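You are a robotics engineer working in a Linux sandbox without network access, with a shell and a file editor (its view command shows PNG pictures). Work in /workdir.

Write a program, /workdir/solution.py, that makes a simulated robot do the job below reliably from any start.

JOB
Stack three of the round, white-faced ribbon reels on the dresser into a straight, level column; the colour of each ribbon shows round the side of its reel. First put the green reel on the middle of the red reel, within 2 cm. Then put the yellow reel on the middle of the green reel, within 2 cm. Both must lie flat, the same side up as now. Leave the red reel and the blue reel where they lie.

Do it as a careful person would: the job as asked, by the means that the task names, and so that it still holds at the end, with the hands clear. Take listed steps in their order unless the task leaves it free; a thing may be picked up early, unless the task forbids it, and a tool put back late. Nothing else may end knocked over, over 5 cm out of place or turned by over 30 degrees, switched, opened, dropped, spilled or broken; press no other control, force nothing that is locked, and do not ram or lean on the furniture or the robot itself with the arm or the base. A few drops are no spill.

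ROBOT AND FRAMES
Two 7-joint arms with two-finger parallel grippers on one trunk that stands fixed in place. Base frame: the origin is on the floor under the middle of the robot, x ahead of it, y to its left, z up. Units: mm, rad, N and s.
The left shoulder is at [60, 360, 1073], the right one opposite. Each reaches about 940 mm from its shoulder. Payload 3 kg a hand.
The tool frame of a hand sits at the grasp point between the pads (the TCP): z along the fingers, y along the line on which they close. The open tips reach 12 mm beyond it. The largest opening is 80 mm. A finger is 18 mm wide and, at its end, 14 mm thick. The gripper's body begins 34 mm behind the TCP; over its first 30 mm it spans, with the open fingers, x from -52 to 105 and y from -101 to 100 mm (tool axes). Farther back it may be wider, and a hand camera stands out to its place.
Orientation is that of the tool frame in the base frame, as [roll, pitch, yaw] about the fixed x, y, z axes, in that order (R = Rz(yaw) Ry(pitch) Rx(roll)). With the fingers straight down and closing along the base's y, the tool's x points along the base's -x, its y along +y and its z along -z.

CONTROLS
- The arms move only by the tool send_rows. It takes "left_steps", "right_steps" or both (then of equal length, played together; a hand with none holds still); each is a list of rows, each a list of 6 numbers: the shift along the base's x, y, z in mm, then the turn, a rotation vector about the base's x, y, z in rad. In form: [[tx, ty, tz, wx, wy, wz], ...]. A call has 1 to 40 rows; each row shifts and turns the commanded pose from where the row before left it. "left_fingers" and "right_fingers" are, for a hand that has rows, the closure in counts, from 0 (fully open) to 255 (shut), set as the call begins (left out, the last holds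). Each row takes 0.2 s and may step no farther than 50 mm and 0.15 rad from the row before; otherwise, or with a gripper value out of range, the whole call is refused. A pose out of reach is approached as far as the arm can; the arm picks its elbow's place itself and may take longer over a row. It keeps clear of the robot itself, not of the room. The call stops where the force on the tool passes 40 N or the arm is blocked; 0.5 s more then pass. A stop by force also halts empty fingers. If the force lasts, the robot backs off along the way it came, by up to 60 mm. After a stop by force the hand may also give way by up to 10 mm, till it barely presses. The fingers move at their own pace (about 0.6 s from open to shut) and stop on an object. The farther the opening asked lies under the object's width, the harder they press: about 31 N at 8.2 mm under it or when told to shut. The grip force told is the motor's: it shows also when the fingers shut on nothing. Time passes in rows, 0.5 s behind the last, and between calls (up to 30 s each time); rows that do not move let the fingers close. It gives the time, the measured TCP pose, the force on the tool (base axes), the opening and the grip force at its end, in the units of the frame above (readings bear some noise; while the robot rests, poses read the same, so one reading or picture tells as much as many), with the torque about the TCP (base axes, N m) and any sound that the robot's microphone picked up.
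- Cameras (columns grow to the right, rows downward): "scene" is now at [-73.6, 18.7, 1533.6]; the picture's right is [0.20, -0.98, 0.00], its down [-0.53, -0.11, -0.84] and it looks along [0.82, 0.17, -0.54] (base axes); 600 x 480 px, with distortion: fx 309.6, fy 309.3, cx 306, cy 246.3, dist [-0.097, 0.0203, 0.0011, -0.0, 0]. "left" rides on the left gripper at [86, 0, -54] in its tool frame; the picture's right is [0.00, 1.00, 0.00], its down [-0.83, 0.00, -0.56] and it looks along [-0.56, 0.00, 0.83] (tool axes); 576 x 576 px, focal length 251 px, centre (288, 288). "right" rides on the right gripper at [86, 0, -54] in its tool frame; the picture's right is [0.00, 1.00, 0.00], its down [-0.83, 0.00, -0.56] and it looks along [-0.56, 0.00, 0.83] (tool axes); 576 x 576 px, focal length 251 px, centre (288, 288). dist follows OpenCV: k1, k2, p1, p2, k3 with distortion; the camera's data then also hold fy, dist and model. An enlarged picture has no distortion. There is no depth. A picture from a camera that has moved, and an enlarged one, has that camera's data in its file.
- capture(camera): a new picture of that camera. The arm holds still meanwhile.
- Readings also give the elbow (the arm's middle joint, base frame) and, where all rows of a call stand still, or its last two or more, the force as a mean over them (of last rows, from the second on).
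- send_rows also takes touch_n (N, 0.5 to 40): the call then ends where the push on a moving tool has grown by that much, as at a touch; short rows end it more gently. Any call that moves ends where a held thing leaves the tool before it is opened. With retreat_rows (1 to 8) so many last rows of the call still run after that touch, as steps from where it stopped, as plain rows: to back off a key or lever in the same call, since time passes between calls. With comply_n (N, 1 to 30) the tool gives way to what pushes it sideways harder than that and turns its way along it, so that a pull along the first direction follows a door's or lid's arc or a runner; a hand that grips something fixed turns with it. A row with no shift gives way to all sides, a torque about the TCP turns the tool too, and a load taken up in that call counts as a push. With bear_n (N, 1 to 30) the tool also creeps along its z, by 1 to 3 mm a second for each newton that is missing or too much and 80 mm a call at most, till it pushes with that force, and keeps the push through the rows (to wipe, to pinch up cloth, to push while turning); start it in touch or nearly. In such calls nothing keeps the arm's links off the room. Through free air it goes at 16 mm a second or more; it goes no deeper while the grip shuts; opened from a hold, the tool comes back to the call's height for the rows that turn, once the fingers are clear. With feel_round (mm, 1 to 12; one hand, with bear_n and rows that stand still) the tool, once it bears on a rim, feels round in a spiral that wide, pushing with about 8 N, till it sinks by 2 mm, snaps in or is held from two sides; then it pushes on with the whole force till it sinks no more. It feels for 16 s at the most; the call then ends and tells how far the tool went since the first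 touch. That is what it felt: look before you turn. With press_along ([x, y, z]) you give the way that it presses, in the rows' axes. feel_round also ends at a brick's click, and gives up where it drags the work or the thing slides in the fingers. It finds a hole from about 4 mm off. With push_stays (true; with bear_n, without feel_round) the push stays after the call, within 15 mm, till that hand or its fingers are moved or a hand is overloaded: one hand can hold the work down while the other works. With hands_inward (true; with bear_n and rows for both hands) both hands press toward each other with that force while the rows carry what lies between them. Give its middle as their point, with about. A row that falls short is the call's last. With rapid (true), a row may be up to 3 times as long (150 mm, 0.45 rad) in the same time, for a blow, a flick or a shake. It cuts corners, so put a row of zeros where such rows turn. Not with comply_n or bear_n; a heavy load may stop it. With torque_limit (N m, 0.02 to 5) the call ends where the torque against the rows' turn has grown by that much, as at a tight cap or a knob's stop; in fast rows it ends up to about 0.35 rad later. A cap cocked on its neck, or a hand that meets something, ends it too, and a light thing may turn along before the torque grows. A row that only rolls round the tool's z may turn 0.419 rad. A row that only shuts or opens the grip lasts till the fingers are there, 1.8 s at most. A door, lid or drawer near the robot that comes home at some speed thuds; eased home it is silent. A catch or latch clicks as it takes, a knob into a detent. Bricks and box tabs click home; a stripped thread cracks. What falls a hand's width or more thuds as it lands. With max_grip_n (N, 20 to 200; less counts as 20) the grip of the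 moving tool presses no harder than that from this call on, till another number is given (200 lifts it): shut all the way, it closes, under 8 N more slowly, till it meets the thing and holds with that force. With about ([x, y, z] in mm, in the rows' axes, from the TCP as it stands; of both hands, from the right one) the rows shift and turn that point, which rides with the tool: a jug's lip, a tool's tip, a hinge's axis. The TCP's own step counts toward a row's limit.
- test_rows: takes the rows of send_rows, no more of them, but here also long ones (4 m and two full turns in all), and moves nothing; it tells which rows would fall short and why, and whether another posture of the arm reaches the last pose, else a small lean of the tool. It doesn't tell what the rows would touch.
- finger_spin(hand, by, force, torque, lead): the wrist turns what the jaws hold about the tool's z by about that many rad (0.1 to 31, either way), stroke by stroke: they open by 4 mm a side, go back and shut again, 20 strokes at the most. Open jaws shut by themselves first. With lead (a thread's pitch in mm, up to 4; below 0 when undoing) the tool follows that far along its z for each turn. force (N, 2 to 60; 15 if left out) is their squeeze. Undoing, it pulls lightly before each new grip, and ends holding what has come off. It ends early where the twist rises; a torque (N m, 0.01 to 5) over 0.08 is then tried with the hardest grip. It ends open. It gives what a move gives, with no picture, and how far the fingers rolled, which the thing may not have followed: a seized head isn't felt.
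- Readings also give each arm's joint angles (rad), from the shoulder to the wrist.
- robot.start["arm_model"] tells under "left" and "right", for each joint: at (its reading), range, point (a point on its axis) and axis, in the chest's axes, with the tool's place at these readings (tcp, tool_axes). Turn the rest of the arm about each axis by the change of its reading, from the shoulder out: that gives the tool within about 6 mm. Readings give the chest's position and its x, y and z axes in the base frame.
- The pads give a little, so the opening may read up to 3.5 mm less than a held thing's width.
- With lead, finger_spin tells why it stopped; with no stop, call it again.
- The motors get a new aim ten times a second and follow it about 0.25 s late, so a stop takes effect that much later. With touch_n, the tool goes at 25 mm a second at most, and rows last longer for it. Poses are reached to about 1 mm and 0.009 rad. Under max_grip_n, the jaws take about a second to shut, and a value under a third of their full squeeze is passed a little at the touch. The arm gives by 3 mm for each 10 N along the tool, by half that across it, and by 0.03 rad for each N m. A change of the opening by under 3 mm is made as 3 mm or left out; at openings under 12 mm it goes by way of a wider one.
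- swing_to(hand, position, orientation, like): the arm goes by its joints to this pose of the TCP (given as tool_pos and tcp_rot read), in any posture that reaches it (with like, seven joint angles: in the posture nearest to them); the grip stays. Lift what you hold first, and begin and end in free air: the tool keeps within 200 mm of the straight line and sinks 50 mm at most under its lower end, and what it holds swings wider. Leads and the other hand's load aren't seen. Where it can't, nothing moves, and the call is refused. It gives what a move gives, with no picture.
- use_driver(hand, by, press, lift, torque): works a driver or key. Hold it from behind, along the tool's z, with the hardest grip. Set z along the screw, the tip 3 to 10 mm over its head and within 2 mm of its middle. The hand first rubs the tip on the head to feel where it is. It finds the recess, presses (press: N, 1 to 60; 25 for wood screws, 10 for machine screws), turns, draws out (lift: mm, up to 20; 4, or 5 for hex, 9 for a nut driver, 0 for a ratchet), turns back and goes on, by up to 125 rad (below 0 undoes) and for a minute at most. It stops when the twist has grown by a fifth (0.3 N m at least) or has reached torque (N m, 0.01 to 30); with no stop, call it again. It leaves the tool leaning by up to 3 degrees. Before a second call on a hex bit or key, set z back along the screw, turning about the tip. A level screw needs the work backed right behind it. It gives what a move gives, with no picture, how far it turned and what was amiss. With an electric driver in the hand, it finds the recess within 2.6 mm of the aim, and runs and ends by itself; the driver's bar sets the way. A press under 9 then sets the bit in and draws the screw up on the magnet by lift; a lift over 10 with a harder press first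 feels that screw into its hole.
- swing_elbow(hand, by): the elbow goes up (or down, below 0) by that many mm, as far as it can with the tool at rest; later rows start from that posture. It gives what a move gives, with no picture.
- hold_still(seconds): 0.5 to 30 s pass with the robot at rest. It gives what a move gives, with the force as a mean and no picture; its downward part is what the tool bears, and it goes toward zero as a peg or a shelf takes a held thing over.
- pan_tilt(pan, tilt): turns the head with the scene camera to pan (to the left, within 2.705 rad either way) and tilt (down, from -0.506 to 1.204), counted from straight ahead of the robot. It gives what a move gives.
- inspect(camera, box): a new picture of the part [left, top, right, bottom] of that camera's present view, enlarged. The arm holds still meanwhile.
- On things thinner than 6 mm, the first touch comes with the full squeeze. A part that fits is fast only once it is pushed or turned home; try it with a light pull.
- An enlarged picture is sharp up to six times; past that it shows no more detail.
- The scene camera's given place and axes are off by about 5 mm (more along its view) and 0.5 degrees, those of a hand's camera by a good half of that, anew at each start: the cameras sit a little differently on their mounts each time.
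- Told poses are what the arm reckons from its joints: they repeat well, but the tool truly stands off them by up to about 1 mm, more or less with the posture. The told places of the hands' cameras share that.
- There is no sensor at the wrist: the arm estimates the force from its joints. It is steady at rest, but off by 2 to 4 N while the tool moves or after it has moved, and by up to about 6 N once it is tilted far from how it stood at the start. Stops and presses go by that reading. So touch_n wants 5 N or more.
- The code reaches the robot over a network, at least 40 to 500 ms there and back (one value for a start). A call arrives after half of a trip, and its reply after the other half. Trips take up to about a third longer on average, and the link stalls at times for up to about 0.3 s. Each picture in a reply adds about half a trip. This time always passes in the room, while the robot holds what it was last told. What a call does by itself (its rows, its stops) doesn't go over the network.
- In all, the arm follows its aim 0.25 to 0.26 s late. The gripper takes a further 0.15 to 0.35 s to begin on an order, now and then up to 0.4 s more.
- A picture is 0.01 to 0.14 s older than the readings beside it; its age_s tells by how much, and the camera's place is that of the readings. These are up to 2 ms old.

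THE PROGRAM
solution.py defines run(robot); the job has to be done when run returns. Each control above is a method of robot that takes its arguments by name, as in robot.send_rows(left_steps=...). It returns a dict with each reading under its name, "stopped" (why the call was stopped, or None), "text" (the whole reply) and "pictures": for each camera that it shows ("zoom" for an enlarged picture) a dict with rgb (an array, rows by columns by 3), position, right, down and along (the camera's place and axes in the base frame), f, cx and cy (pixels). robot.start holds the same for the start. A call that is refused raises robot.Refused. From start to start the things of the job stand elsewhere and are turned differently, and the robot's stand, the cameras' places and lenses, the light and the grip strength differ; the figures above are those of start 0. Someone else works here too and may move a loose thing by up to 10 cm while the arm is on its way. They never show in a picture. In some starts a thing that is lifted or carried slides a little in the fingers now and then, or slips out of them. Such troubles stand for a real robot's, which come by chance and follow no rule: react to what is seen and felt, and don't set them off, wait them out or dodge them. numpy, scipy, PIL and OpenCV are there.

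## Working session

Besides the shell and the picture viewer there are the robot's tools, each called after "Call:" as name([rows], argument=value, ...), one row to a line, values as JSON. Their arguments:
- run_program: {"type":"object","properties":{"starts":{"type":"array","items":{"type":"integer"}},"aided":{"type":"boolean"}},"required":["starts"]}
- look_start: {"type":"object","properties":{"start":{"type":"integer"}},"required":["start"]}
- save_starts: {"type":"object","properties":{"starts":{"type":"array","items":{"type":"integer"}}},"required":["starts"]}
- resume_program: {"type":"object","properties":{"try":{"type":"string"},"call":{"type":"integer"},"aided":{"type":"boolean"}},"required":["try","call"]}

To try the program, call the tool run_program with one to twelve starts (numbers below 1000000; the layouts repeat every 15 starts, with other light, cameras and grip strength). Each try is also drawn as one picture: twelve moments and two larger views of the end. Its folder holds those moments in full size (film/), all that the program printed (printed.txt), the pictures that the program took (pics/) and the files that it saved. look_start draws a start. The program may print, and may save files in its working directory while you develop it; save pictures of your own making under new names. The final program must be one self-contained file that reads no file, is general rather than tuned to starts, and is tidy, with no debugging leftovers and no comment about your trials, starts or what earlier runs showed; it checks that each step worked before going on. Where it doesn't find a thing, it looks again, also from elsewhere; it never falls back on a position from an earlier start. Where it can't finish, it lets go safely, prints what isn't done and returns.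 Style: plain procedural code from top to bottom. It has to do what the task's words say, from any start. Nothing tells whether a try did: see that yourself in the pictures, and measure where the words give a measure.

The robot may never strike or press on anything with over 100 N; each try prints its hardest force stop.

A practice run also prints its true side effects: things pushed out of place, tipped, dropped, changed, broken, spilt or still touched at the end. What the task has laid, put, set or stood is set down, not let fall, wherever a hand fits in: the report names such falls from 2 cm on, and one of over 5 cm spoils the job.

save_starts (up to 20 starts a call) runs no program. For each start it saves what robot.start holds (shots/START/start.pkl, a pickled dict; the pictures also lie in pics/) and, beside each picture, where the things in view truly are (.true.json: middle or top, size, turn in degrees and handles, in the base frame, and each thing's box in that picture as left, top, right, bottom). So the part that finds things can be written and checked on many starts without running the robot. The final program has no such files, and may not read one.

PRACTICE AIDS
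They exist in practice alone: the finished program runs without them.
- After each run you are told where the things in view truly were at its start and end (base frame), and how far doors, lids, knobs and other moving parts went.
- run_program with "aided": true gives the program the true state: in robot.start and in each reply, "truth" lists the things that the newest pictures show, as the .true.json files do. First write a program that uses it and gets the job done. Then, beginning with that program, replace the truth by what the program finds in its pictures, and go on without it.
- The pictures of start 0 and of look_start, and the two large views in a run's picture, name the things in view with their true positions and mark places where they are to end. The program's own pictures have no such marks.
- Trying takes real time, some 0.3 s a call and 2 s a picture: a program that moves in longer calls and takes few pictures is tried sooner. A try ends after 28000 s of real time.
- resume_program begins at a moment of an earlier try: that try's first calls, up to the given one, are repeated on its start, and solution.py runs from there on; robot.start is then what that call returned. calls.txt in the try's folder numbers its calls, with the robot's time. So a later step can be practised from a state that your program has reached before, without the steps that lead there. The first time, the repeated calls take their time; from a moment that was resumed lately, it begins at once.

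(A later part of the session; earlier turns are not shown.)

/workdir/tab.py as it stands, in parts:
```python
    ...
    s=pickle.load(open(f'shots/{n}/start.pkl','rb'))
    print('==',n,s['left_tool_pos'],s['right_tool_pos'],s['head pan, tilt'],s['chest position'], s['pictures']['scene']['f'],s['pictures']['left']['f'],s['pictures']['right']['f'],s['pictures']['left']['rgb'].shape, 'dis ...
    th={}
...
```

```bash
cd /workdir; ls -R runs/002_start0; cat runs/002_start0/calls.txt | cut -c1-200
```

```text
runs/002_start0:
calls.txt
film
film.png
pics
printed.txt
profile.pkl
solution.py

runs/002_start0/film:
00_0s.png
01_0s.png
02_0s.png
03_5s.png
04_5s.png
05_5s.png
06_5s.png
07_5s.png
08_5s.png
09_5s.png
10_5s.png
11_5s.png

runs/002_start0/pics:
000_left.json
000_left.png
000_right.json
000_right.png
000_scene.json
000_scene.png
001_zoom.json
001_zoom.png
002_zoom.json
002_zoom.png
003_zoom.json
003_zoom.png
005_scene.json
005_scene.png
006_zoom.json
006_zoom.png
1 0.1 s inspect
2 0.3 s inspect
3 0.5 s inspect
4 4.8 s send_rows
5 4.9 s capture
6 5.1 s inspect
7 5.3 s test_rows
```

View /workdir/runs/002_start0/pics/001_zoom.png

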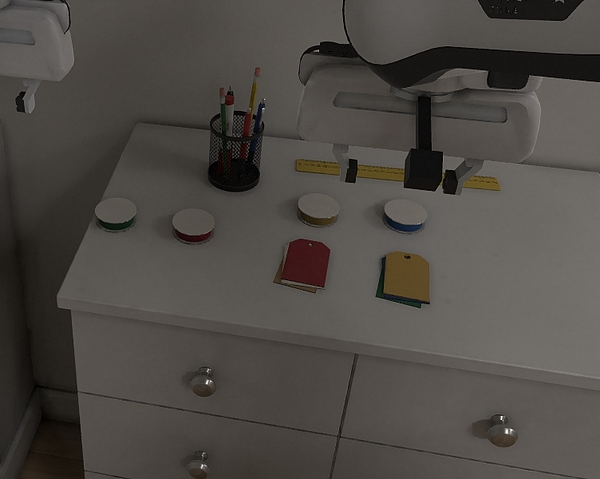

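View /workdir/runs/002_start0/pics/002_zoom.png

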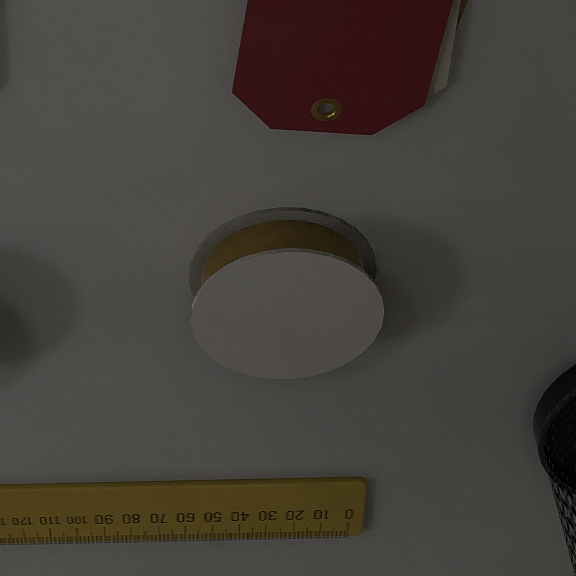

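View /workdir/runs/002_start0/pics/003_zoom.png

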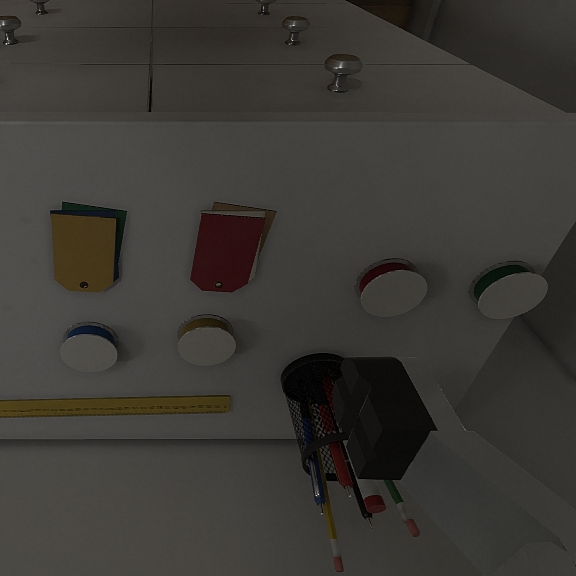

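View /workdir/runs/002_start0/pics/006_zoom.png

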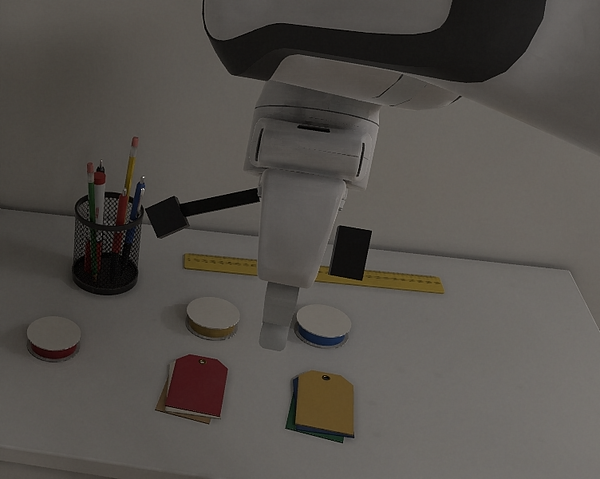

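View /workdir/runs/002_start0/film.png

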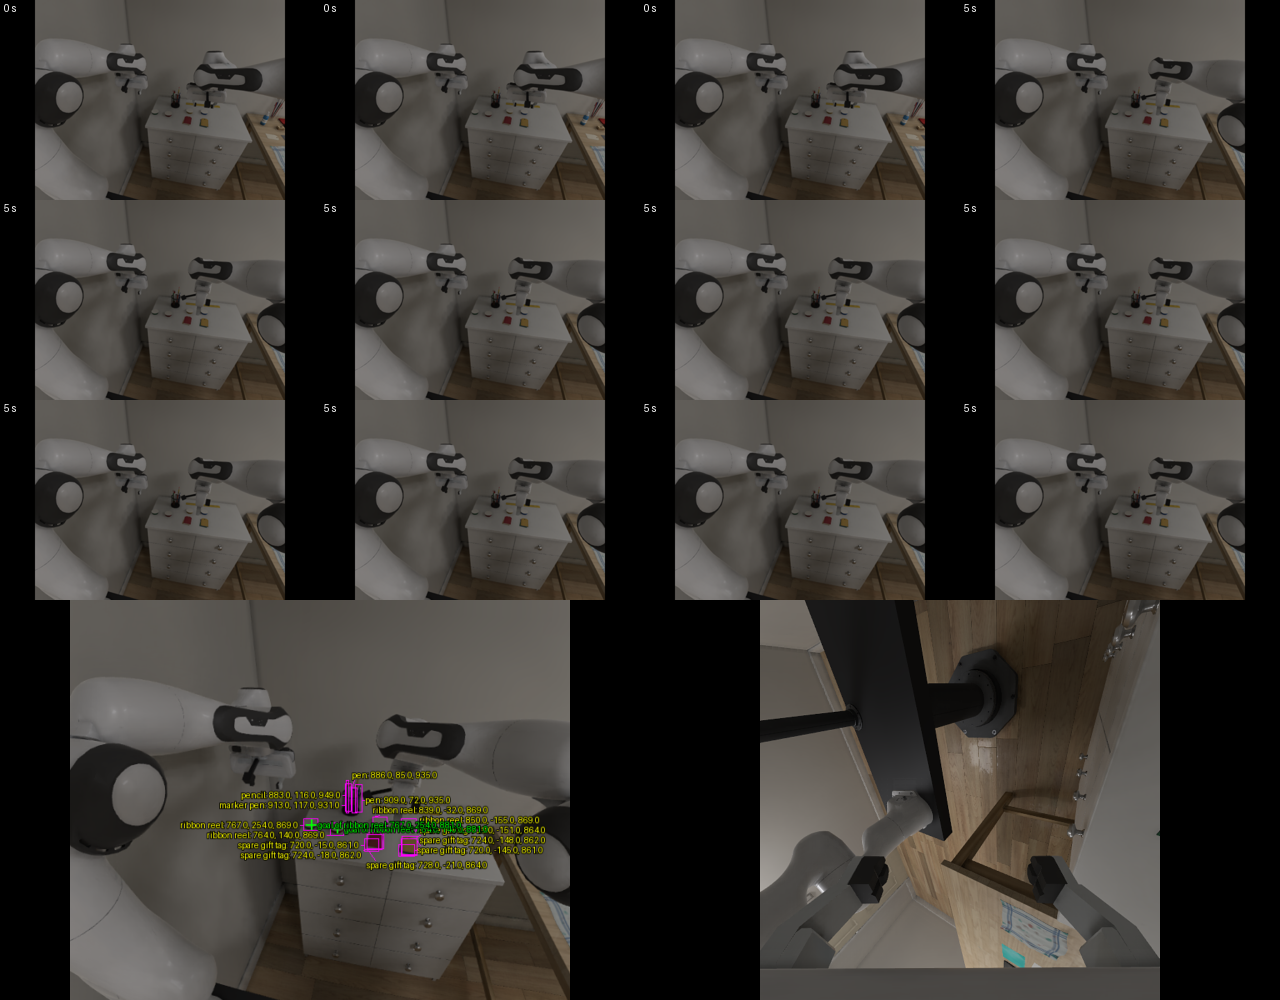

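```bash
cd /workdir; cat > prof.py <<'E'
import pickle,numpy as np,cv2
from scipy.spatial.transform import Rotation as Ro
st,r=pickle.load(open('runs/002_start0/profile.pkl','rb'))
p=r['pictures']['zoom'];R=Ro.from_euler('xyz',st['right_tcp_rot']).as_matrix();T=np.array(st['right_tool_pos'])
xs=np.arange(-110,130,.25);zs=np.arange(-200,30,.25)
X,Z=np.meshgrid(xs,zs)
P=T+X[...,None]*R[:,0]+Z[...,None]*R[:,2]
d=P-p['position'];u=(d@p['right'])/(d@p['along'])*p['f']+p['cx'];v=(d@p['down'])/(d@p['along'])*p['f']+p['cy']
im=cv2.remap(p['rgb'][...,::-1].copy(),u.astype('f4'),v.astype('f4'),cv2.INTER_CUBIC)
im=np.clip(im*2.0,0,255).astype('u1')
for x in range(-100,130,20):
    c=int((x+110)*4);cv2.line(im,(c,0),(c,im.shape[0]),(0,255,0),1);cv2.putText(im,str(x),(c+2,12),0,.4,(0,255,255))
for z in range(-200,30,20):
    c=int((z+200)*4);cv2.line(im,(0,c),(im.shape[1],c),(0,255,0),1);cv2.putText(im,str(z),(2,c+12),0,.4,(0,255,255))
cv2.imwrite('prof.png',im)
E
python3 prof.py
```

```text
(no output)
```

View /workdir/prof.png

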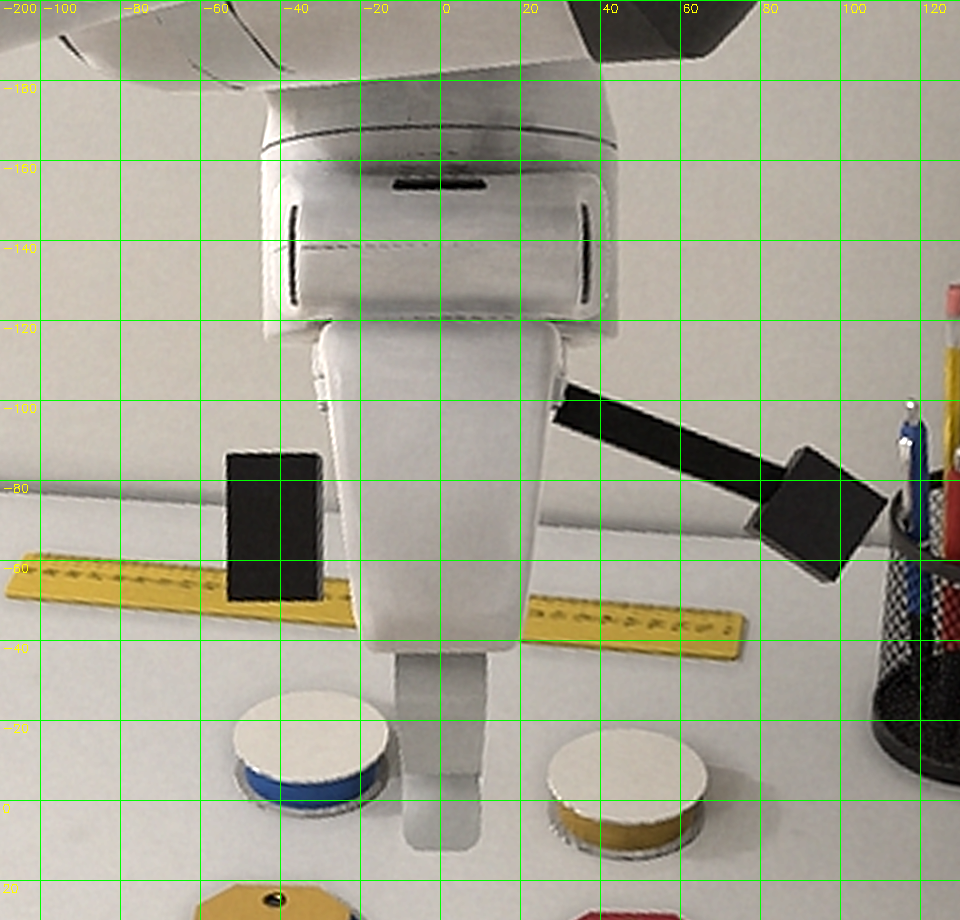

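```bash
cd /workdir; cat > solution.py <<'E'
import numpy as np, pickle
from scipy.spatial.transform import Rotation as Ro
SH={'left':np.array([60,360,1073.]),'right':np.array([60,-360,1073.])}
DOWN=Ro.from_matrix(np.diag([-1.,1,-1]))
def rot(h,t): return Ro.from_euler('ZY',[h,-t])*DOWN
def rows(st,hand,pos,R,n=None):
    p0=np.array(st[hand+'_tool_pos']);R0=Ro.from_euler('xyz',st[hand+'_tcp_rot'])
    d=np.array(pos)-p0;w=(R*R0.inv()).as_rotvec()
    n=n or int(max(np.linalg.norm(d)/30,np.linalg.norm(w)/.1))+1
    return [list(d/n)+list(w/n)]*n
def proj(p,X):
    d=np.array(X)-p['position'];return np.array([d@p['right'],d@p['down']])/(d@p['along'])*p['f']+[p['cx'],p['cy']]
def slack(hand,pos,R):
    z=R.as_matrix()[:,2];b=pos-207*z;u=SH[hand]-b;u=u-z*(u@z);u/=np.linalg.norm(u)
    return 719-np.linalg.norm(b+88*u-SH[hand])
def run(robot):
    st=robot.start; log=[]
    st=robot.send_rows(left_steps=rows(st,'left',[470,280,1150],rot(-.45,.25),10),right_steps=rows(st,'right',[470,-300,1150],rot(.4,.25),10))
    st=robot.pan_tilt(pan=0,tilt=.65)
    for h in ('left','right'):
        r=robot.capture(camera=h);log.append(('raw',h,r))
    r=robot.capture(camera='scene');p=r['pictures']['scene']
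    c=proj(p,[760,-70,870]);w=p['f']*.47
    r=robot.inspect(camera='scene',box=[int(c[0]-w),int(c[1]-w*.8),int(c[0]+w),int(c[1]+w*.8)]);log.append(('zoom','scene',r))
    reels=sorted([t['centre'] for t in r['truth'] if t['name']=='ribbon reel'],key=lambda c:-c[1]) if isinstance(r['truth'],list) else None
    if reels is None:
        reels=sorted([t['centre'] for t in r['truth']['things'] if t['name']=='ribbon reel'],key=lambda c:-c[1])
    if abs(robot.start['left_tool_pos'][0]-595.4)<1:
        for hand,al in (('right',.6),('right',.1),('left',-.5)):
            for t,dh in ((0,0),(.5,0),(.5,.4),(-.7,np.pi)):
                out=[]
                for m in (0,4,8,14,25):
                    R=rot(al+dh,t);rr=950
                    while slack(hand,pos:=SH[hand]*[1,1,0]+[rr*np.cos(al),rr*np.sin(al),880],R)<m: rr-=1
                    mid=np.array(st[hand+'_tool_pos'])+[80,0,-60]
                    if dh>3:
                        R1=rot(al+1.6,0)
                        rws=rows(st,hand,mid,R1,4)+rows({hand+'_tool_pos':mid,hand+'_tcp_rot':R1.as_euler('xyz')},hand,pos,R,8)
                    else: rws=rows(st,hand,pos,R,8)
                    x=robot.test_rows(**{hand+'_steps':rws})
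                    print(hand,al,t,dh,m,rr,x['text'][:200])
    for hand,c,t in (('left',reels[0],.4),('right',reels[2],.5)):
        c=np.array(c);d=c-SH[hand];al=np.arctan2(d[1],d[0])*.6
        pos=c+[-50*np.cos(al),-50*np.sin(al),100]
        back=st
        st=robot.send_rows(**{hand+'_steps':rows(st,hand,pos,rot(al,t))})
        print(hand,st['stopped'],pos,st[hand+'_tool_pos'],st[hand+'_elbow'],st[hand+'_joint angles'],slack(hand,pos,rot(al,t)))
        r=robot.capture(camera=hand);log.append(('near',hand,r));p=r['pictures'][hand]
        u=proj(p,c);w=p['f']*60/((c-p['position'])@p['along'])
        r=robot.inspect(camera=hand,box=[int(u[0]-w),int(u[1]-w),int(u[0]+w),int(u[1]+w)]);log.append(('nearzoom',hand,r))
        st=robot.send_rows(**{hand+'_steps':rows(st,hand,back[hand+'_tool_pos'],Ro.from_euler('xyz',back[hand+'_tcp_rot']))})
    pickle.dump(log,open('log.pkl','wb'))
E
```

```text
(no output)
```

Call:
run_program(starts=[0], aided=true)

```text
start 0: the program ran to its end; ended at 26 s after 74 calls; force stops 0; side effects: none; picture: runs/003_start0/film.png
truly, at the start (base frame, mm): ribbon reel middle [767.0, 254.0, 869.0], turned -31.0 degrees; ribbon reel middle [764.0, 140.0, 869.0], turned -140.0 degrees; ribbon reel middle [839.0, -32.0, 869.0], turned -34.0 degrees; spare gift tag middle [720.0, -145.0, 861.0], turned -10.0 degrees; spare gift tag middle [724.0, -148.0, 862.0], turned 0.0 degrees; spare gift tag middle [720.0, -15.0, 861.0], turned -10.0 degrees; spare gift tag middle [724.0, -18.0, 862.0], turned 0.0 degrees; spare gift tag middle [728.0, -21.0, 864.0], turned -5.0 degrees; spare gift tag middle [728.0, -151.0, 864.0], turned -5.0 degrees; ribbon reel middle [850.0, -155.0, 869.0], turned -90.0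 degrees; pencil middle [883.0, 116.0, 949.0], turned -29.0 degrees; pen middle [886.0, 85.0, 935.0], turned 29.0 degrees; pen middle [909.0, 72.0, 935.0], turned 91.0 degrees; marker pen middle [913.0, 117.0, 931.0], turned 17.0 degrees
truly, at the end (base frame, mm): ribbon reel middle [767.0, 254.0, 869.0], turned -31.0 degrees; ribbon reel middle [764.0, 140.0, 869.0], turned -140.0 degrees; ribbon reel middle [839.0, -32.0, 869.0], turned -34.0 degrees; spare gift tag middle [720.0, -145.0, 861.0], turned -10.0 degrees; spare gift tag middle [724.0, -148.0, 862.0], turned 0.0 degrees; spare gift tag middle [728.0, -151.0, 864.0], turned -5.0 degrees
truly, parts that move: top left dresser drawer slides from 0 (shut) to 343 (open) mm: 0 at the start, 0 to 0 on the way, 0 at the end
 0.1 0.5 0.4 8 879 every row is in reach
right 0.1 0.5 0.4 14 873 every row is in reach
right 0.1 0.5 0.4 25 862 every row is in reach
right 0.1 -0.7 3.141592653589793 0 913 every row is in reach
right 0.1 -0.7 3.141592653589793 4 909 every row is in reach
right 0.1 -0.7 3.141592653589793 8 905 every row is in reach
right 0.1 -0.7 3.141592653589793 14 899 every row is in reach
right 0.1 -0.7 3.141592653589793 25 888 every row is in reach
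left -0.5 0 0 0 806 every row is in reach
left -0.5 0 0 4 802 every row is in reach
left -0.5 0 0 8 798 every row is in reach
left -0.5 0 0 14 792 every row is in reach
left -0.5 0 0 25 781 every row is in reach
left -0.5 0.5 0 0 893 every row is in reach
left -0.5 0.5 0 4 889 every row is in reach
left -0.5 0.5 0 8 885 every row is in reach
left -0.5 0.5 0 14 879 every row is in reach
left -0.5 0.5 0 25 868 every row is in reach
left -0.5 0.5 0.4 0 887 every row is in reach
left -0.5 0.5 0.4 4 883 every row is in reach
left -0.5 0.5 0.4 8 879 every row is in reach
left -0.5 0.5 0.4 14 873 every row is in reach
left -0.5 0.5 0.4 25 862 every row is in reach
left -0.5 -0.7 3.141592653589793 0 913 left hand would fall short: row 11, 12 (row 11: joint 7 at its end (1 is at the shoulder); short by 37.0 mm and 0.122 rad; another posture of the arm reaches the last pose)
left -0.5 -0.7 3.141592653589793 4 909 left hand would fall short: row 11, 12 (row 11: joint 7 at its end (1 is at the shoulder); short by 36.0 mm and 0.122 rad; another posture of the arm reaches the last pose)
left -0.5 -0.7 3.141592653589793 8 905 left hand would fall short: row 11, 12 (row 11: joint 7 at its end (1 is at the shoulder); short by 32.0 mm and 0.105 rad; another posture of the arm reaches the last pose)
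left -0.5 -0.7 3.141592653589793 14 899 left hand would fall short: row 11, 12 (row 11: joint 7 at its end (1 is at the shoulder); short by 29.0 mm and 0.087 rad; another posture of the arm reaches the last pose)
left -0.5 -0.7 3.141592653589793 25 888 left hand would fall short: row 11, 12 (row 11: joint 7 at its end (1 is at the shoulder); short by 22.0 mm and 0.07 rad; another posture of the arm reaches the last pose)
left None [717.19919622 258.45869297 969.        ] [717.4, 258.8, 969.4] [237.1, 334.0, 1346.0] [0.141, 0.325, 0.01, 2.051, -0.086, 0.372, 0.133] 212.78665748068755
right None [790.42258379 -43.84207052 969.        ] [789.6, -44.1, 970.5] [295.0, -248.2, 1270.1] [0.466, 0.67, -0.065, 1.529, -0.094, 0.456, 0.26] 97.28259720160145
```

```bash
cd /workdir; grep -v "every row" runs/003_start0/printed.txt | cut -c1-220 | head; ls runs/003_start0/pics | grep png; python3 -c "
import cv2,numpy as np,glob
fs=sorted(glob.glob('runs/003_start0/pics/*.png'))[3:]
ims=[cv2.resize(cv2.imread(f),(576,576)) for f in fs]
while len(ims)%4: ims.append(ims[0]*0)
cv2.imwrite('m.png',np.clip(np.vstack([np.hstack(ims[i:i+4]) for i in range(0,len(ims),4)])*1.6,0,255).astype('u1'))"
```

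```text
left -0.5 -0.7 3.141592653589793 0 913 left hand would fall short: row 11, 12 (row 11: joint 7 at its end (1 is at the shoulder); short by 37.0 mm and 0.122 rad; another posture of the arm reaches the last pose)
left -0.5 -0.7 3.141592653589793 4 909 left hand would fall short: row 11, 12 (row 11: joint 7 at its end (1 is at the shoulder); short by 36.0 mm and 0.122 rad; another posture of the arm reaches the last pose)
left -0.5 -0.7 3.141592653589793 8 905 left hand would fall short: row 11, 12 (row 11: joint 7 at its end (1 is at the shoulder); short by 32.0 mm and 0.105 rad; another posture of the arm reaches the last pose)
left -0.5 -0.7 3.141592653589793 14 899 left hand would fall short: row 11, 12 (row 11: joint 7 at its end (1 is at the shoulder); short by 29.0 mm and 0.087 rad; another posture of the arm reaches the last pose)
left -0.5 -0.7 3.141592653589793 25 888 left hand would fall short: row 11, 12 (row 11: joint 7 at its end (1 is at the shoulder); short by 22.0 mm and 0.07 rad; another posture of the arm reaches the last pose)
left None [717.19919622 258.45869297 969.        ] [717.4, 258.8, 969.4] [237.1, 334.0, 1346.0] [0.141, 0.325, 0.01, 2.051, -0.086, 0.372, 0.133] 212.78665748068755
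right None [790.42258379 -43.84207052 969.        ] [789.6, -44.1, 970.5] [295.0, -248.2, 1270.1] [0.466, 0.67, -0.065, 1.529, -0.094, 0.456, 0.26] 97.28259720160145
000_left.png
000_right.png
000_scene.png
003_left.png
004_right.png
005_scene.png
006_zoom.png
069_left.png
070_zoom.png
075_right.png
076_zoom.png
```

View /workdir/m.png

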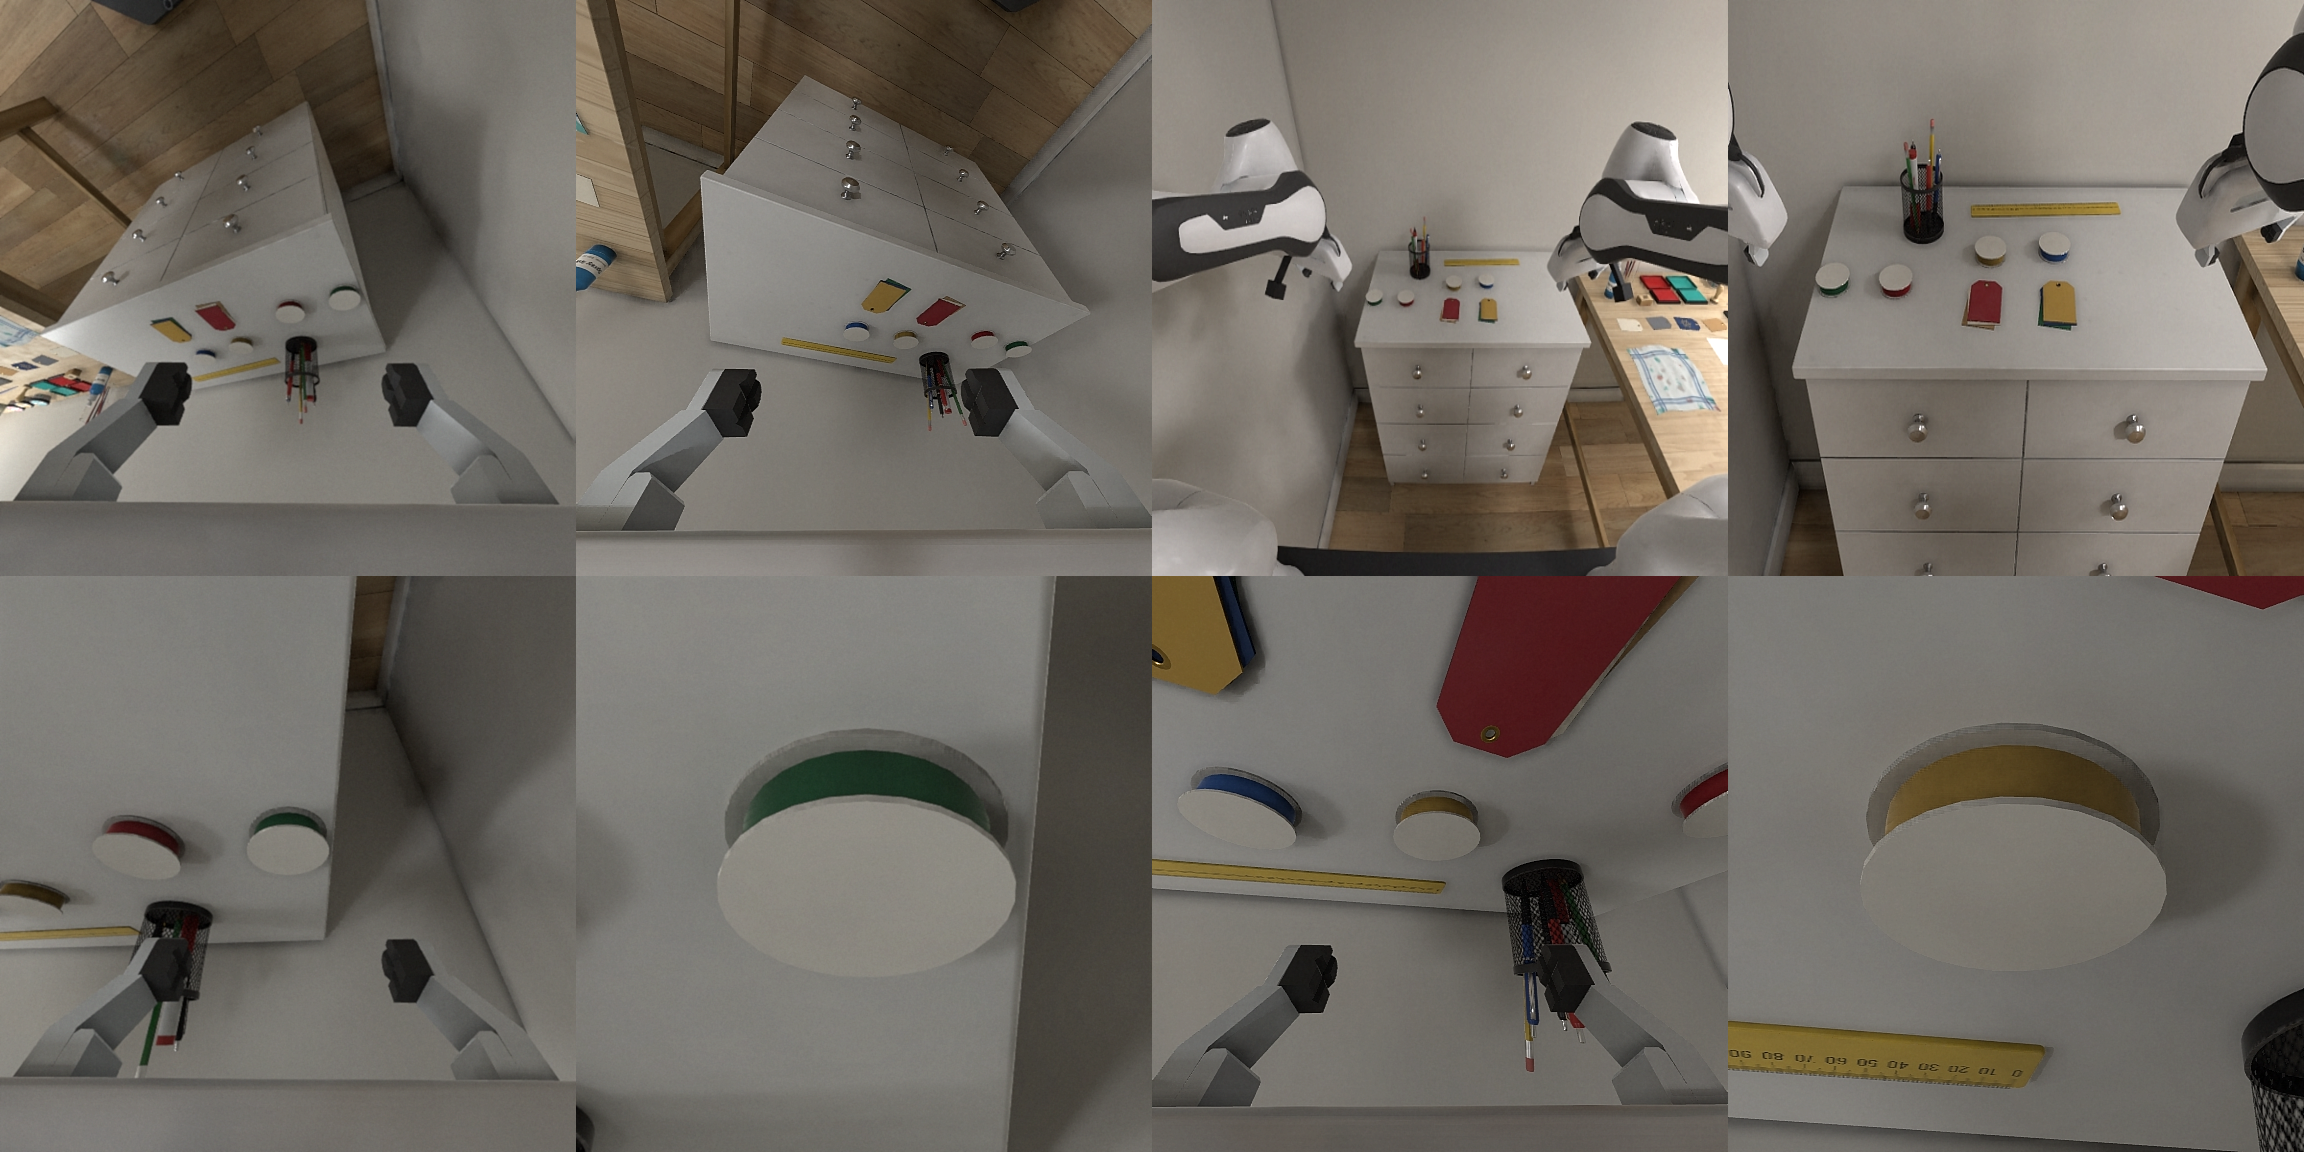

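```bash
cd /workdir; python3 - <<'E'
s=open('solution.py').read()
head=s[:s.index('def run(')]
open('solution.py','w').write(head+'''
def box(p,pts):
    u=np.array([proj(p,x) for x in pts]);h,w=p['rgb'].shape[:2]
    return [int(max(0,u[:,0].min())),int(max(0,u[:,1].min())),int(min(w,u[:,0].max())),int(min(h,u[:,1].max()))]
def run(robot):
    st=robot.start; log=[]
    st=robot.send_rows(left_steps=rows(st,'left',[490,320,1150],rot(-.5,.4),10),right_steps=rows(st,'right',[490,-380,1150],rot(.45,.4),10))
    st=robot.pan_tilt(pan=-.05,tilt=.68)
    for h in ('left','right','scene'):
        r=robot.capture(camera=h);log.append(('raw',h,r));p=r['pictures'][h]
        for y0,y1 in {'left':[(-150,320)],'right':[(-420,100)],'scene':[(-90,340),(-440,-10)]}[h]:
            r=robot.inspect(camera=h,box=box(p,[[x,y,870] for x in (580,960) for y in (y0,y1)]));log.append(('zoom',h,r))
    T=log[-3][2]['truth'];T=T if isinstance(T,list) else T['things']
    reels=sorted([t['centre'] for t in T if t['name']=='ribbon reel'],key=lambda c:-c[1])
    for hand,c,t in (('left',reels[0],.3),('right',reels[-2],.5)):
        c=np.array(c);d=c-SH[hand];al=np.arctan2(d[1],d[0])*.4
        pos=c+[-50*np.cos(al),-50*np.sin(al),60]
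        back=st
        st=robot.send_rows(**{hand+'_steps':rows(st,hand,pos,rot(al,t))})
        r=robot.capture(camera=hand);log.append(('near',hand,r));p=r['pictures'][hand]
        u=proj(p,c);w=p['f']*60/((c-p['position'])@p['along'])
        r=robot.inspect(camera=hand,box=[int(u[0]-w),int(u[1]-w),int(u[0]+w),int(u[1]+w)]);log.append(('nearzoom',hand,r))
        st=robot.send_rows(**{hand+'_steps':rows(st,hand,back[hand+'_tool_pos'],Ro.from_euler('xyz',back[hand+'_tcp_rot']))})
    pickle.dump(log,open('log.pkl','wb'))
''')
E
```

```text
(no output)
```

Call:
run_program(starts=[1,3,6,8,10,12,13,14], aided=true)

```text
start 1: the program ran to its end; ended at 23 s after 17 calls; force stops 0; side effects: none; picture: runs/004_start1/film.png
truly, at the start (base frame, mm): ribbon reel middle [778.0, 93.0, 869.0], turned -91.0 degrees; ribbon reel middle [660.0, 37.0, 869.0], turned -12.0 degrees; ribbon reel middle [861.0, -133.0, 869.0], turned 29.0 degrees; spare gift tag middle [761.0, -220.0, 861.0], turned -10.0 degrees; spare gift tag middle [765.0, -223.0, 862.0], turned 0.0 degrees; spare gift tag middle [769.0, -226.0, 864.0], turned -5.0 degrees; spare gift tag middle [761.0, -90.0, 861.0], turned -10.0 degrees; spare gift tag middle [765.0, -93.0, 862.0], turned 0.0 degrees; spare gift tag middle [769.0, -96.0, 864.0], turned -5.0 degrees; ribbon reel middle [891.0, -230.0, 869.0], turned -90.0 degrees; top right dresser drawer middle [761.0, -274.0, 735.0], slid to 0.0 (shut 0.0, open 343.0); pencil middle [883.0, 116.0, 949.0], turned -29.0 degrees; pen middle [886.0, 85.0, 935.0], turned 29.0 degrees
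truly, at the end (base frame, mm): ribbon reel middle [733.0, 30.0, 869.0], turned -88.0 degrees; ribbon reel middle [660.0, 37.0, 869.0], turned -12.0 degrees; ribbon reel middle [861.0, -133.0, 869.0], turned 29.0 degrees; spare gift tag middle [761.0, -220.0, 861.0], turned -10.0 degrees; spare gift tag middle [765.0, -223.0, 862.0], turned 0.0 degrees; spare gift tag middle [769.0, -226.0, 864.0], turned -5.0 degrees
truly, parts that move: top right dresser drawer slides from 0 (shut) to 343 (open) mm: 0 at the start, 0 to 0 on the way, 0 at the end; top left dresser drawer slides from 0 (shut) to 343 (open) mm: 0 at the start, 0 to 0 on the way, 0 at the end

start 3: the program ran to its end; ended at 19 s after 17 calls; force stops 0; side effects: none; picture: runs/004_start3/film.png
truly, at the start (base frame, mm): ribbon reel middle [611.0, 241.0, 869.0], turned -109.0 degrees; ribbon reel middle [658.0, 59.0, 869.0], turned 90.0 degrees; ribbon reel middle [846.0, -152.0, 869.0], turned -36.0 degrees; spare gift tag middle [600.0, -176.0, 864.0], turned -5.0 degrees; ribbon reel middle [722.0, -180.0, 869.0], turned -90.0 degrees; spare gift tag middle [596.0, -173.0, 862.0], turned 0.0 degrees; spare gift tag middle [592.0, -170.0, 861.0], turned -10.0 degrees; spare gift tag middle [600.0, -46.0, 864.0], turned -5.0 degrees; spare gift tag middle [596.0, -43.0, 862.0], turned 0.0 degrees; spare gift tag middle [592.0, -40.0, 861.0], turned -10.0 degrees; top right dresser drawer middle [711.0, -224.0, 735.0], slid to 0.0 (shut 0.0, open 343.0); ruler middle [920.0, -100.0, 861.0], turned -88.0 degrees; pen middle [836.0, 135.0, 935.0], turned 29.0 degrees; pen middle [859.0, 122.0, 935.0], turned 91.0 degrees; pencil middle [833.0, 166.0, 949.0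], turned -29.0 degrees; pencil middle [888.0, 134.0, 949.0], turned 150.0 degrees
truly, at the end (base frame, mm): ribbon reel middle [611.0, 241.0, 869.0], turned -109.0 degrees; ribbon reel middle [658.0, 59.0, 869.0], turned 90.0 degrees; ribbon reel middle [846.0, -152.0, 869.0], turned -36.0 degrees; spare gift tag middle [600.0, -176.0, 864.0], turned -5.0 degrees; spare gift tag middle [596.0, -173.0, 862.0], turned 0.0 degrees; spare gift tag middle [592.0, -170.0, 861.0], turned -10.0 degrees; ribbon reel middle [722.0, -180.0, 869.0], turned -90.0 degrees; pencil middle [833.0, 166.0, 949.0], turned -29.0 degrees; pen middle [836.0, 135.0, 935.0], turned 29.0 degrees
truly, parts that move: top right dresser drawer slides from 0 (shut) to 343 (open) mm: 0 at the start, 0 to 0 on the way, 0 at the end; top left dresser drawer slides from 0 (shut) to 343 (open) mm: 0 at the start, 0 to 0 on the way, 0 at the end

start 6: the program ran to its end; ended at 20 s after 17 calls; force stops 0; side effects: none; picture: runs/004_start6/film.png
truly, at the start (base frame, mm): ribbon reel middle [629.0, 252.0, 869.0], turned -109.0 degrees; ribbon reel middle [749.0, 158.0, 869.0], turned 28.0 degrees; ribbon reel middle [844.0, -13.0, 869.0], turned 125.0 degrees; spare gift tag middle [728.0, -117.0, 864.0], turned -5.0 degrees; spare gift tag middle [724.0, -114.0, 862.0], turned 0.0 degrees; spare gift tag middle [720.0, -111.0, 861.0], turned -10.0 degrees; spare gift tag middle [728.0, 13.0, 864.0], turned -5.0 degrees; ribbon reel middle [850.0, -121.0, 869.0], turned -90.0 degrees; spare gift tag middle [724.0, 16.0, 862.0], turned 0.0 degrees; spare gift tag middle [720.0, 19.0, 861.0], turned -10.0 degrees; pen middle [886.0, 135.0, 935.0], turned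 29.0 degrees; pencil middle [883.0, 166.0, 949.0], turned -29.0 degrees; pen middle [909.0, 122.0, 935.0], turned 91.0 degrees; ruler middle [970.0, -100.0, 861.0], turned -88.0 degrees; top right dresser drawer middle [761.0, -224.0, 735.0], slid to 0.0 (shut 0.0, open 343.0); pencil middle [938.0, 134.0, 949.0], turned 150.0 degrees
truly, at the end (base frame, mm): ribbon reel middle [629.0, 252.0, 869.0], turned -109.0 degrees; ribbon reel middle [749.0, 158.0, 869.0], turned 28.0 degrees; ribbon reel middle [844.0, -13.0, 869.0], turned 125.0 degrees
truly, parts that move: top right dresser drawer slides from 0 (shut) to 343 (open) mm: 0 at the start, 0 to 0 on the way, 0 at the end; top left dresser drawer slides from 0 (shut) to 343 (open) mm: 0 at the start, 0 to 0 on the way, 0 at the end

start 8: the program ran to its end; ended at 19 s after 17 calls; force stops 0; side effects: none; picture: runs/004_start8/film.png
truly, at the start (base frame, mm): ribbon reel middle [693.0, 176.0, 869.0], turned 89.0 degrees; ribbon reel middle [722.0, 88.0, 869.0], turned 111.0 degrees; ribbon reel middle [844.0, -128.0, 869.0], turned 84.0 degrees; spare gift tag middle [678.0, -159.0, 864.0], turned -5.0 degrees; spare gift tag middle [674.0, -156.0, 862.0], turned 0.0 degrees; spare gift tag middle [670.0, -153.0, 861.0], turned -10.0 degrees; spare gift tag middle [670.0, -283.0, 861.0], turned -10.0 degrees; spare gift tag middle [674.0, -286.0, 862.0], turned 0.0 degrees; spare gift tag middle [678.0, -289.0, 864.0], turned -5.0 degrees; pencil middle [833.0, 166.0, 949.0], turned -29.0 degrees; ribbon reel middle [800.0, -293.0, 869.0], turned -90.0 degrees; pen middle [836.0, 135.0, 935.0], turned 29.0 degrees; marker pen middle [863.0, 167.0, 931.0], turned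 17.0 degrees; pen middle [859.0, 122.0, 935.0], turned 91.0 degrees; pen pot middle [861.0, 150.0, 909.0], turned -90.0 degrees; top left dresser drawer middle [711.0, 144.0, 735.0], slid to 0.0 (shut 0.0, open 343.0)
truly, at the end (base frame, mm): ribbon reel middle [610.0, 150.0, 869.0], turned 87.0 degrees; ribbon reel middle [722.0, 88.0, 869.0], turned 111.0 degrees; ribbon reel middle [844.0, -128.0, 869.0], turned 84.0 degrees; spare gift tag middle [674.0, -286.0, 862.0], turned 0.0 degrees; spare gift tag middle [670.0, -283.0, 861.0], turned -10.0 degrees; spare gift tag middle [678.0, -289.0, 864.0], turned -5.0 degrees; spare gift tag middle [678.0, -159.0, 864.0], turned -5.0 degrees; spare gift tag middle [674.0, -156.0, 862.0], turned 0.0 degrees; spare gift tag middle [670.0, -153.0, 861.0], turned -10.0 degrees; pencil middle [833.0, 166.0, 949.0], turned -29.0 degrees; ribbon reel middle [800.0, -293.0, 869.0], turned -90.0 degrees; pen middle [836.0, 135.0, 935.0], turned 29.0 degrees
truly, parts that move: top left dresser drawer slides from 0 (shut) to 343 (open) mm: 0 at the start, 0 to 0 on the way, 0 at the end; top right dresser drawer slides from 0 (shut) to 343 (open) mm: 0 at the start, 0 to 0 on the way, 0 at the end

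start 10: the program ran to its end; ended at 19 s after 17 calls; force stops 0; side effects: none; picture: runs/004_start10/film.png
truly, at the start (base frame, mm): ribbon reel middle [632.0, 246.0, 869.0], turned 17.0 degrees; ribbon reel middle [774.0, 166.0, 869.0], turned -48.0 degrees; ribbon reel middle [859.0, -64.0, 869.0], turned -30.0 degrees; spare gift tag middle [720.0, -179.0, 861.0], turned -10.0 degrees; spare gift tag middle [724.0, -182.0, 862.0], turned 0.0 degrees; spare gift tag middle [728.0, -185.0, 864.0], turned -5.0 degrees; spare gift tag middle [728.0, -55.0, 864.0], turned -5.0 degrees; spare gift tag middle [724.0, -52.0, 862.0], turned 0.0 degrees; spare gift tag middle [720.0, -49.0, 861.0], turned -10.0 degrees; ribbon reel middle [850.0, -189.0, 869.0], turned -90.0 degrees; pen middle [886.0, 85.0, 935.0], turned 29.0 degrees; pencil middle [883.0, 116.0, 949.0], turned -29.0 degrees; pen middle [909.0, 72.0, 935.0], turned 91.0 degrees; pencil middle [938.0, 84.0, 949.0], turned 150.0 degrees; top right dresser drawer middle [761.0, -274.0, 735.0], slid to 0.0 (shut 0.0, open 343.0); marker pen middle [913.0, 117.0, 931.0], turned 17.0 degrees
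truly, at the end (base frame, mm): ribbon reel middle [632.0, 246.0, 869.0], turned 17.0 degrees; ribbon reel middle [774.0, 166.0, 869.0], turned -48.0 degrees; ribbon reel middle [859.0, -64.0, 869.0], turned -30.0 degrees; spare gift tag middle [728.0, -185.0, 864.0], turned -5.0 degrees; spare gift tag middle [724.0, -182.0, 862.0], turned 0.0 degrees; spare gift tag middle [720.0, -179.0, 861.0], turned -10.0 degrees
truly, parts that move: top right dresser drawer slides from 0 (shut) to 343 (open) mm: 0 at the start, 0 to 0 on the way, 0 at the end; top left dresser drawer slides from 0 (shut) to 343 (open) mm: 0 at the start, 0 to 0 on the way, 0 at the end

start 12: the program ran to its end; ended at 19 s after 17 calls; force stops 0; side effects: none; picture: runs/004_start12/film.png
truly, at the start (base frame, mm): ribbon reel middle [650.0, 197.0, 869.0], turned -150.0 degrees; ribbon reel middle [737.0, -30.0, 869.0], turned 94.0 degrees; ribbon reel middle [867.0, -46.0, 869.0], turned -57.0 degrees; spare gift tag middle [649.0, -176.0, 864.0], turned -5.0 degrees; spare gift tag middle [645.0, -173.0, 862.0], turned 0.0 degrees; spare gift tag middle [641.0, -170.0, 861.0], turned -10.0 degrees; spare gift tag middle [649.0, -46.0, 864.0], turned -5.0 degrees; spare gift tag middle [645.0, -43.0, 862.0], turned 0.0 degrees; spare gift tag middle [641.0, -40.0, 861.0], turned -10.0 degrees; ribbon reel middle [771.0, -180.0, 869.0], turned -90.0 degrees; pencil middle [883.0, 166.0, 949.0], turned -29.0 degrees; pen middle [886.0, 135.0, 935.0], turned 29.0 degrees; pen middle [909.0, 122.0, 935.0], turned 91.0 degrees; marker pen middle [913.0, 167.0, 931.0], turned 17.0 degrees
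truly, at the end (base frame, mm): ribbon reel middle [650.0, 197.0, 869.0], turned -150.0 degrees; ribbon reel middle [737.0, -30.0, 869.0], turned 94.0 degrees; ribbon reel middle [867.0, -46.0, 869.0], turned -57.0 degrees; spare gift tag middle [649.0, -176.0, 864.0], turned -5.0 degrees; spare gift tag middle [645.0, -173.0, 862.0], turned 0.0 degrees; spare gift tag middle [641.0, -170.0, 861.0], turned -10.0 degrees; ribbon reel middle [771.0, -180.0, 869.0], turned -90.0 degrees
truly, parts that move: top left dresser drawer slides from 0 (shut) to 343 (open) mm: 0 at the start, 0 to 0 on the way, 0 at the end

start 13: the program ran to its end; ended at 26 s after 17 calls; force stops 0; side effects: none; picture: runs/004_start13/film.png
truly, at the start (base frame, mm): ribbon reel middle [833.0, 203.0, 869.0], turned -147.0 degrees; ribbon reel middle [650.0, 79.0, 869.0], turned -152.0 degrees; ribbon reel middle [862.0, -293.0, 869.0], turned -135.0 degrees; spare gift tag middle [720.0, -238.0, 861.0], turned -10.0 degrees; spare gift tag middle [724.0, -241.0, 862.0], turned 0.0 degrees; spare gift tag middle [728.0, -244.0, 864.0], turned -5.0 degrees; spare gift tag middle [720.0, -368.0, 861.0], turned -10.0 degrees; spare gift tag middle [724.0, -371.0, 862.0], turned 0.0 degrees; spare gift tag middle [728.0, -374.0, 864.0], turned -5.0 degrees; ribbon reel middle [850.0, -378.0, 869.0], turned -90.0 degrees; top right dresser drawer middle [761.0, -274.0, 735.0], slid to 0.0 (shut 0.0, open 343.0); pencil middle [883.0, 116.0, 949.0], turned -29.0 degrees; pen middle [886.0, 85.0, 935.0], turned 29.0 degrees; marker pen middle [913.0, 117.0, 931.0], turned 17.0 degrees; ruler middle [970.0, -150.0, 861.0], turned -88.0 degrees; pen middle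 [909.0, 72.0, 935.0], turned 91.0 degrees
truly, at the end (base frame, mm): ribbon reel middle [743.0, 198.0, 869.0], turned -143.0 degrees; ribbon reel middle [650.0, 79.0, 869.0], turned -152.0 degrees; ribbon reel middle [862.0, -293.0, 869.0], turned -135.0 degrees; spare gift tag middle [720.0, -368.0, 861.0], turned -10.0 degrees; spare gift tag middle [724.0, -371.0, 862.0], turned 0.0 degrees; spare gift tag middle [728.0, -374.0, 864.0], turned -5.0 degrees; spare gift tag middle [720.0, -238.0, 861.0], turned -10.0 degrees; spare gift tag middle [724.0, -241.0, 862.0], turned 0.0 degrees; spare gift tag middle [728.0, -244.0, 864.0], turned -5.0 degrees
truly, parts that move: top right dresser drawer slides from 0 (shut) to 343 (open) mm: 0 at the start, 0 to 0 on the way, 0 at the end; top left dresser drawer slides from 0 (shut) to 343 (open) mm: 0 at the start, 0 to 0 on the way, 0 at the end; second left dresser drawer slides from 0 (shut) to 343 (open) mm: 0 at the start, 0 to 0 on the way, 0 at the end

start 14: the program ran to its end; ended at 21 s after 17 calls; force stops 0; side effects: none; picture: runs/004_start14/film.png
truly, at the start (base frame, mm): ribbon reel middle [629.0, 202.0, 869.0], turned 171.0 degrees; ribbon reel middle [758.0, 185.0, 869.0], turned -137.0 degrees; ribbon reel middle [825.0, -63.0, 869.0], turned 95.0 degrees; spare gift tag middle [678.0, -180.0, 864.0], turned -5.0 degrees; spare gift tag middle [674.0, -177.0, 862.0], turned 0.0 degrees; spare gift tag middle [670.0, -174.0, 861.0], turned -10.0 degrees; ribbon reel middle [800.0, -184.0, 869.0], turned -90.0 degrees; spare gift tag middle [678.0, -50.0, 864.0], turned -5.0 degrees; spare gift tag middle [674.0, -47.0, 862.0], turned 0.0 degrees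; spare gift tag middle [670.0, -44.0, 861.0], turned -10.0 degrees; ruler middle [920.0, -150.0, 861.0], turned -88.0 degrees; top right dresser drawer middle [711.0, -274.0, 735.0], slid to 0.0 (shut 0.0, open 343.0); pen middle [836.0, 85.0, 935.0], turned 29.0 degrees; pen middle [859.0, 72.0, 935.0], turned 91.0 degrees; pencil middle [833.0, 116.0, 949.0], turned -29.0 degrees; pencil middle [888.0, 84.0, 949.0], turned 150.0 degrees
truly, at the end (base frame, mm): ribbon reel middle [629.0, 202.0, 869.0], turned 171.0 degrees; ribbon reel middle [758.0, 185.0, 869.0], turned -137.0 degrees; ribbon reel middle [825.0, -63.0, 869.0], turned 95.0 degrees; spare gift tag middle [678.0, -180.0, 864.0], turned -5.0 degrees; spare gift tag middle [674.0, -177.0, 862.0], turned 0.0 degrees; spare gift tag middle [670.0, -174.0, 861.0], turned -10.0 degrees; pencil middle [833.0, 116.0, 949.0], turned -29.0 degrees
truly, parts that move: top right dresser drawer slides from 0 (shut) to 343 (open) mm: 0 at the start, 0 to 0 on the way, 0 at the end; top left dresser drawer slides from 0 (shut) to 343 (open) mm: 0 at the start, 0 to 0 on the way, 0 at the end
```

```bash
cd /workdir; cat > data.py <<'E'
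import pickle,glob,numpy as np,re
def things(r):
    T=r.get('truth',[]);return T if isinstance(T,list) else T['things']
def load(pattern='runs/004_*'):
    out=[]
    for d in sorted(glob.glob(pattern)):
        for kind,cam,r in pickle.load(open(d+'/log.pkl','rb')):
            p=r['pictures'].get('zoom') or r['pictures'][cam]
            out.append((d[5:],kind,cam,p,np.array([t['centre'] for t in things(r) if t['name']=='ribbon reel'])))
    return out
E
python3 - <<'E'
import cv2,numpy as np
from data import *
D=load()
for d in D[:14]: print(d[:3],round(d[3]['f']),len(d[4]))
ims=[cv2.resize(d[3]['rgb'][...,::-1],(480,480)) for d in D if d[1] in('zoom',) and d[0] in ('004_start1','004_start6','004_start13','004_start14')]
cv2.imwrite('m.png',np.vstack([np.hstack(ims[i:i+4]) for i in range(0,len(ims),4)]))
ims=[cv2.resize(d[3]['rgb'][...,::-1],(300,300)) for d in D if d[1]=='nearzoom']
cv2.imwrite('m2.png',np.vstack([np.hstack(ims[i:i+4]) for i in range(0,len(ims),4)]))
E
```

```text
('004_start1', 'raw', 'left') 251 3
('004_start1', 'zoom', 'left') 514 3
('004_start1', 'raw', 'right') 251 3
('004_start1', 'zoom', 'right') 476 3
('004_start1', 'raw', 'scene') 291 3
('004_start1', 'zoom', 'scene') 1245 3
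('004_start1', 'zoom', 'scene') 1262 3
('004_start1', 'near', 'left') 251 3
('004_start1', 'nearzoom', 'left') 812 3
('004_start1', 'near', 'right') 251 3
('004_start1', 'nearzoom', 'right') 799 3
('004_start10', 'raw', 'left') 251 3
('004_start10', 'zoom', 'left') 516 3
('004_start10', 'raw', 'right') 251 3
```

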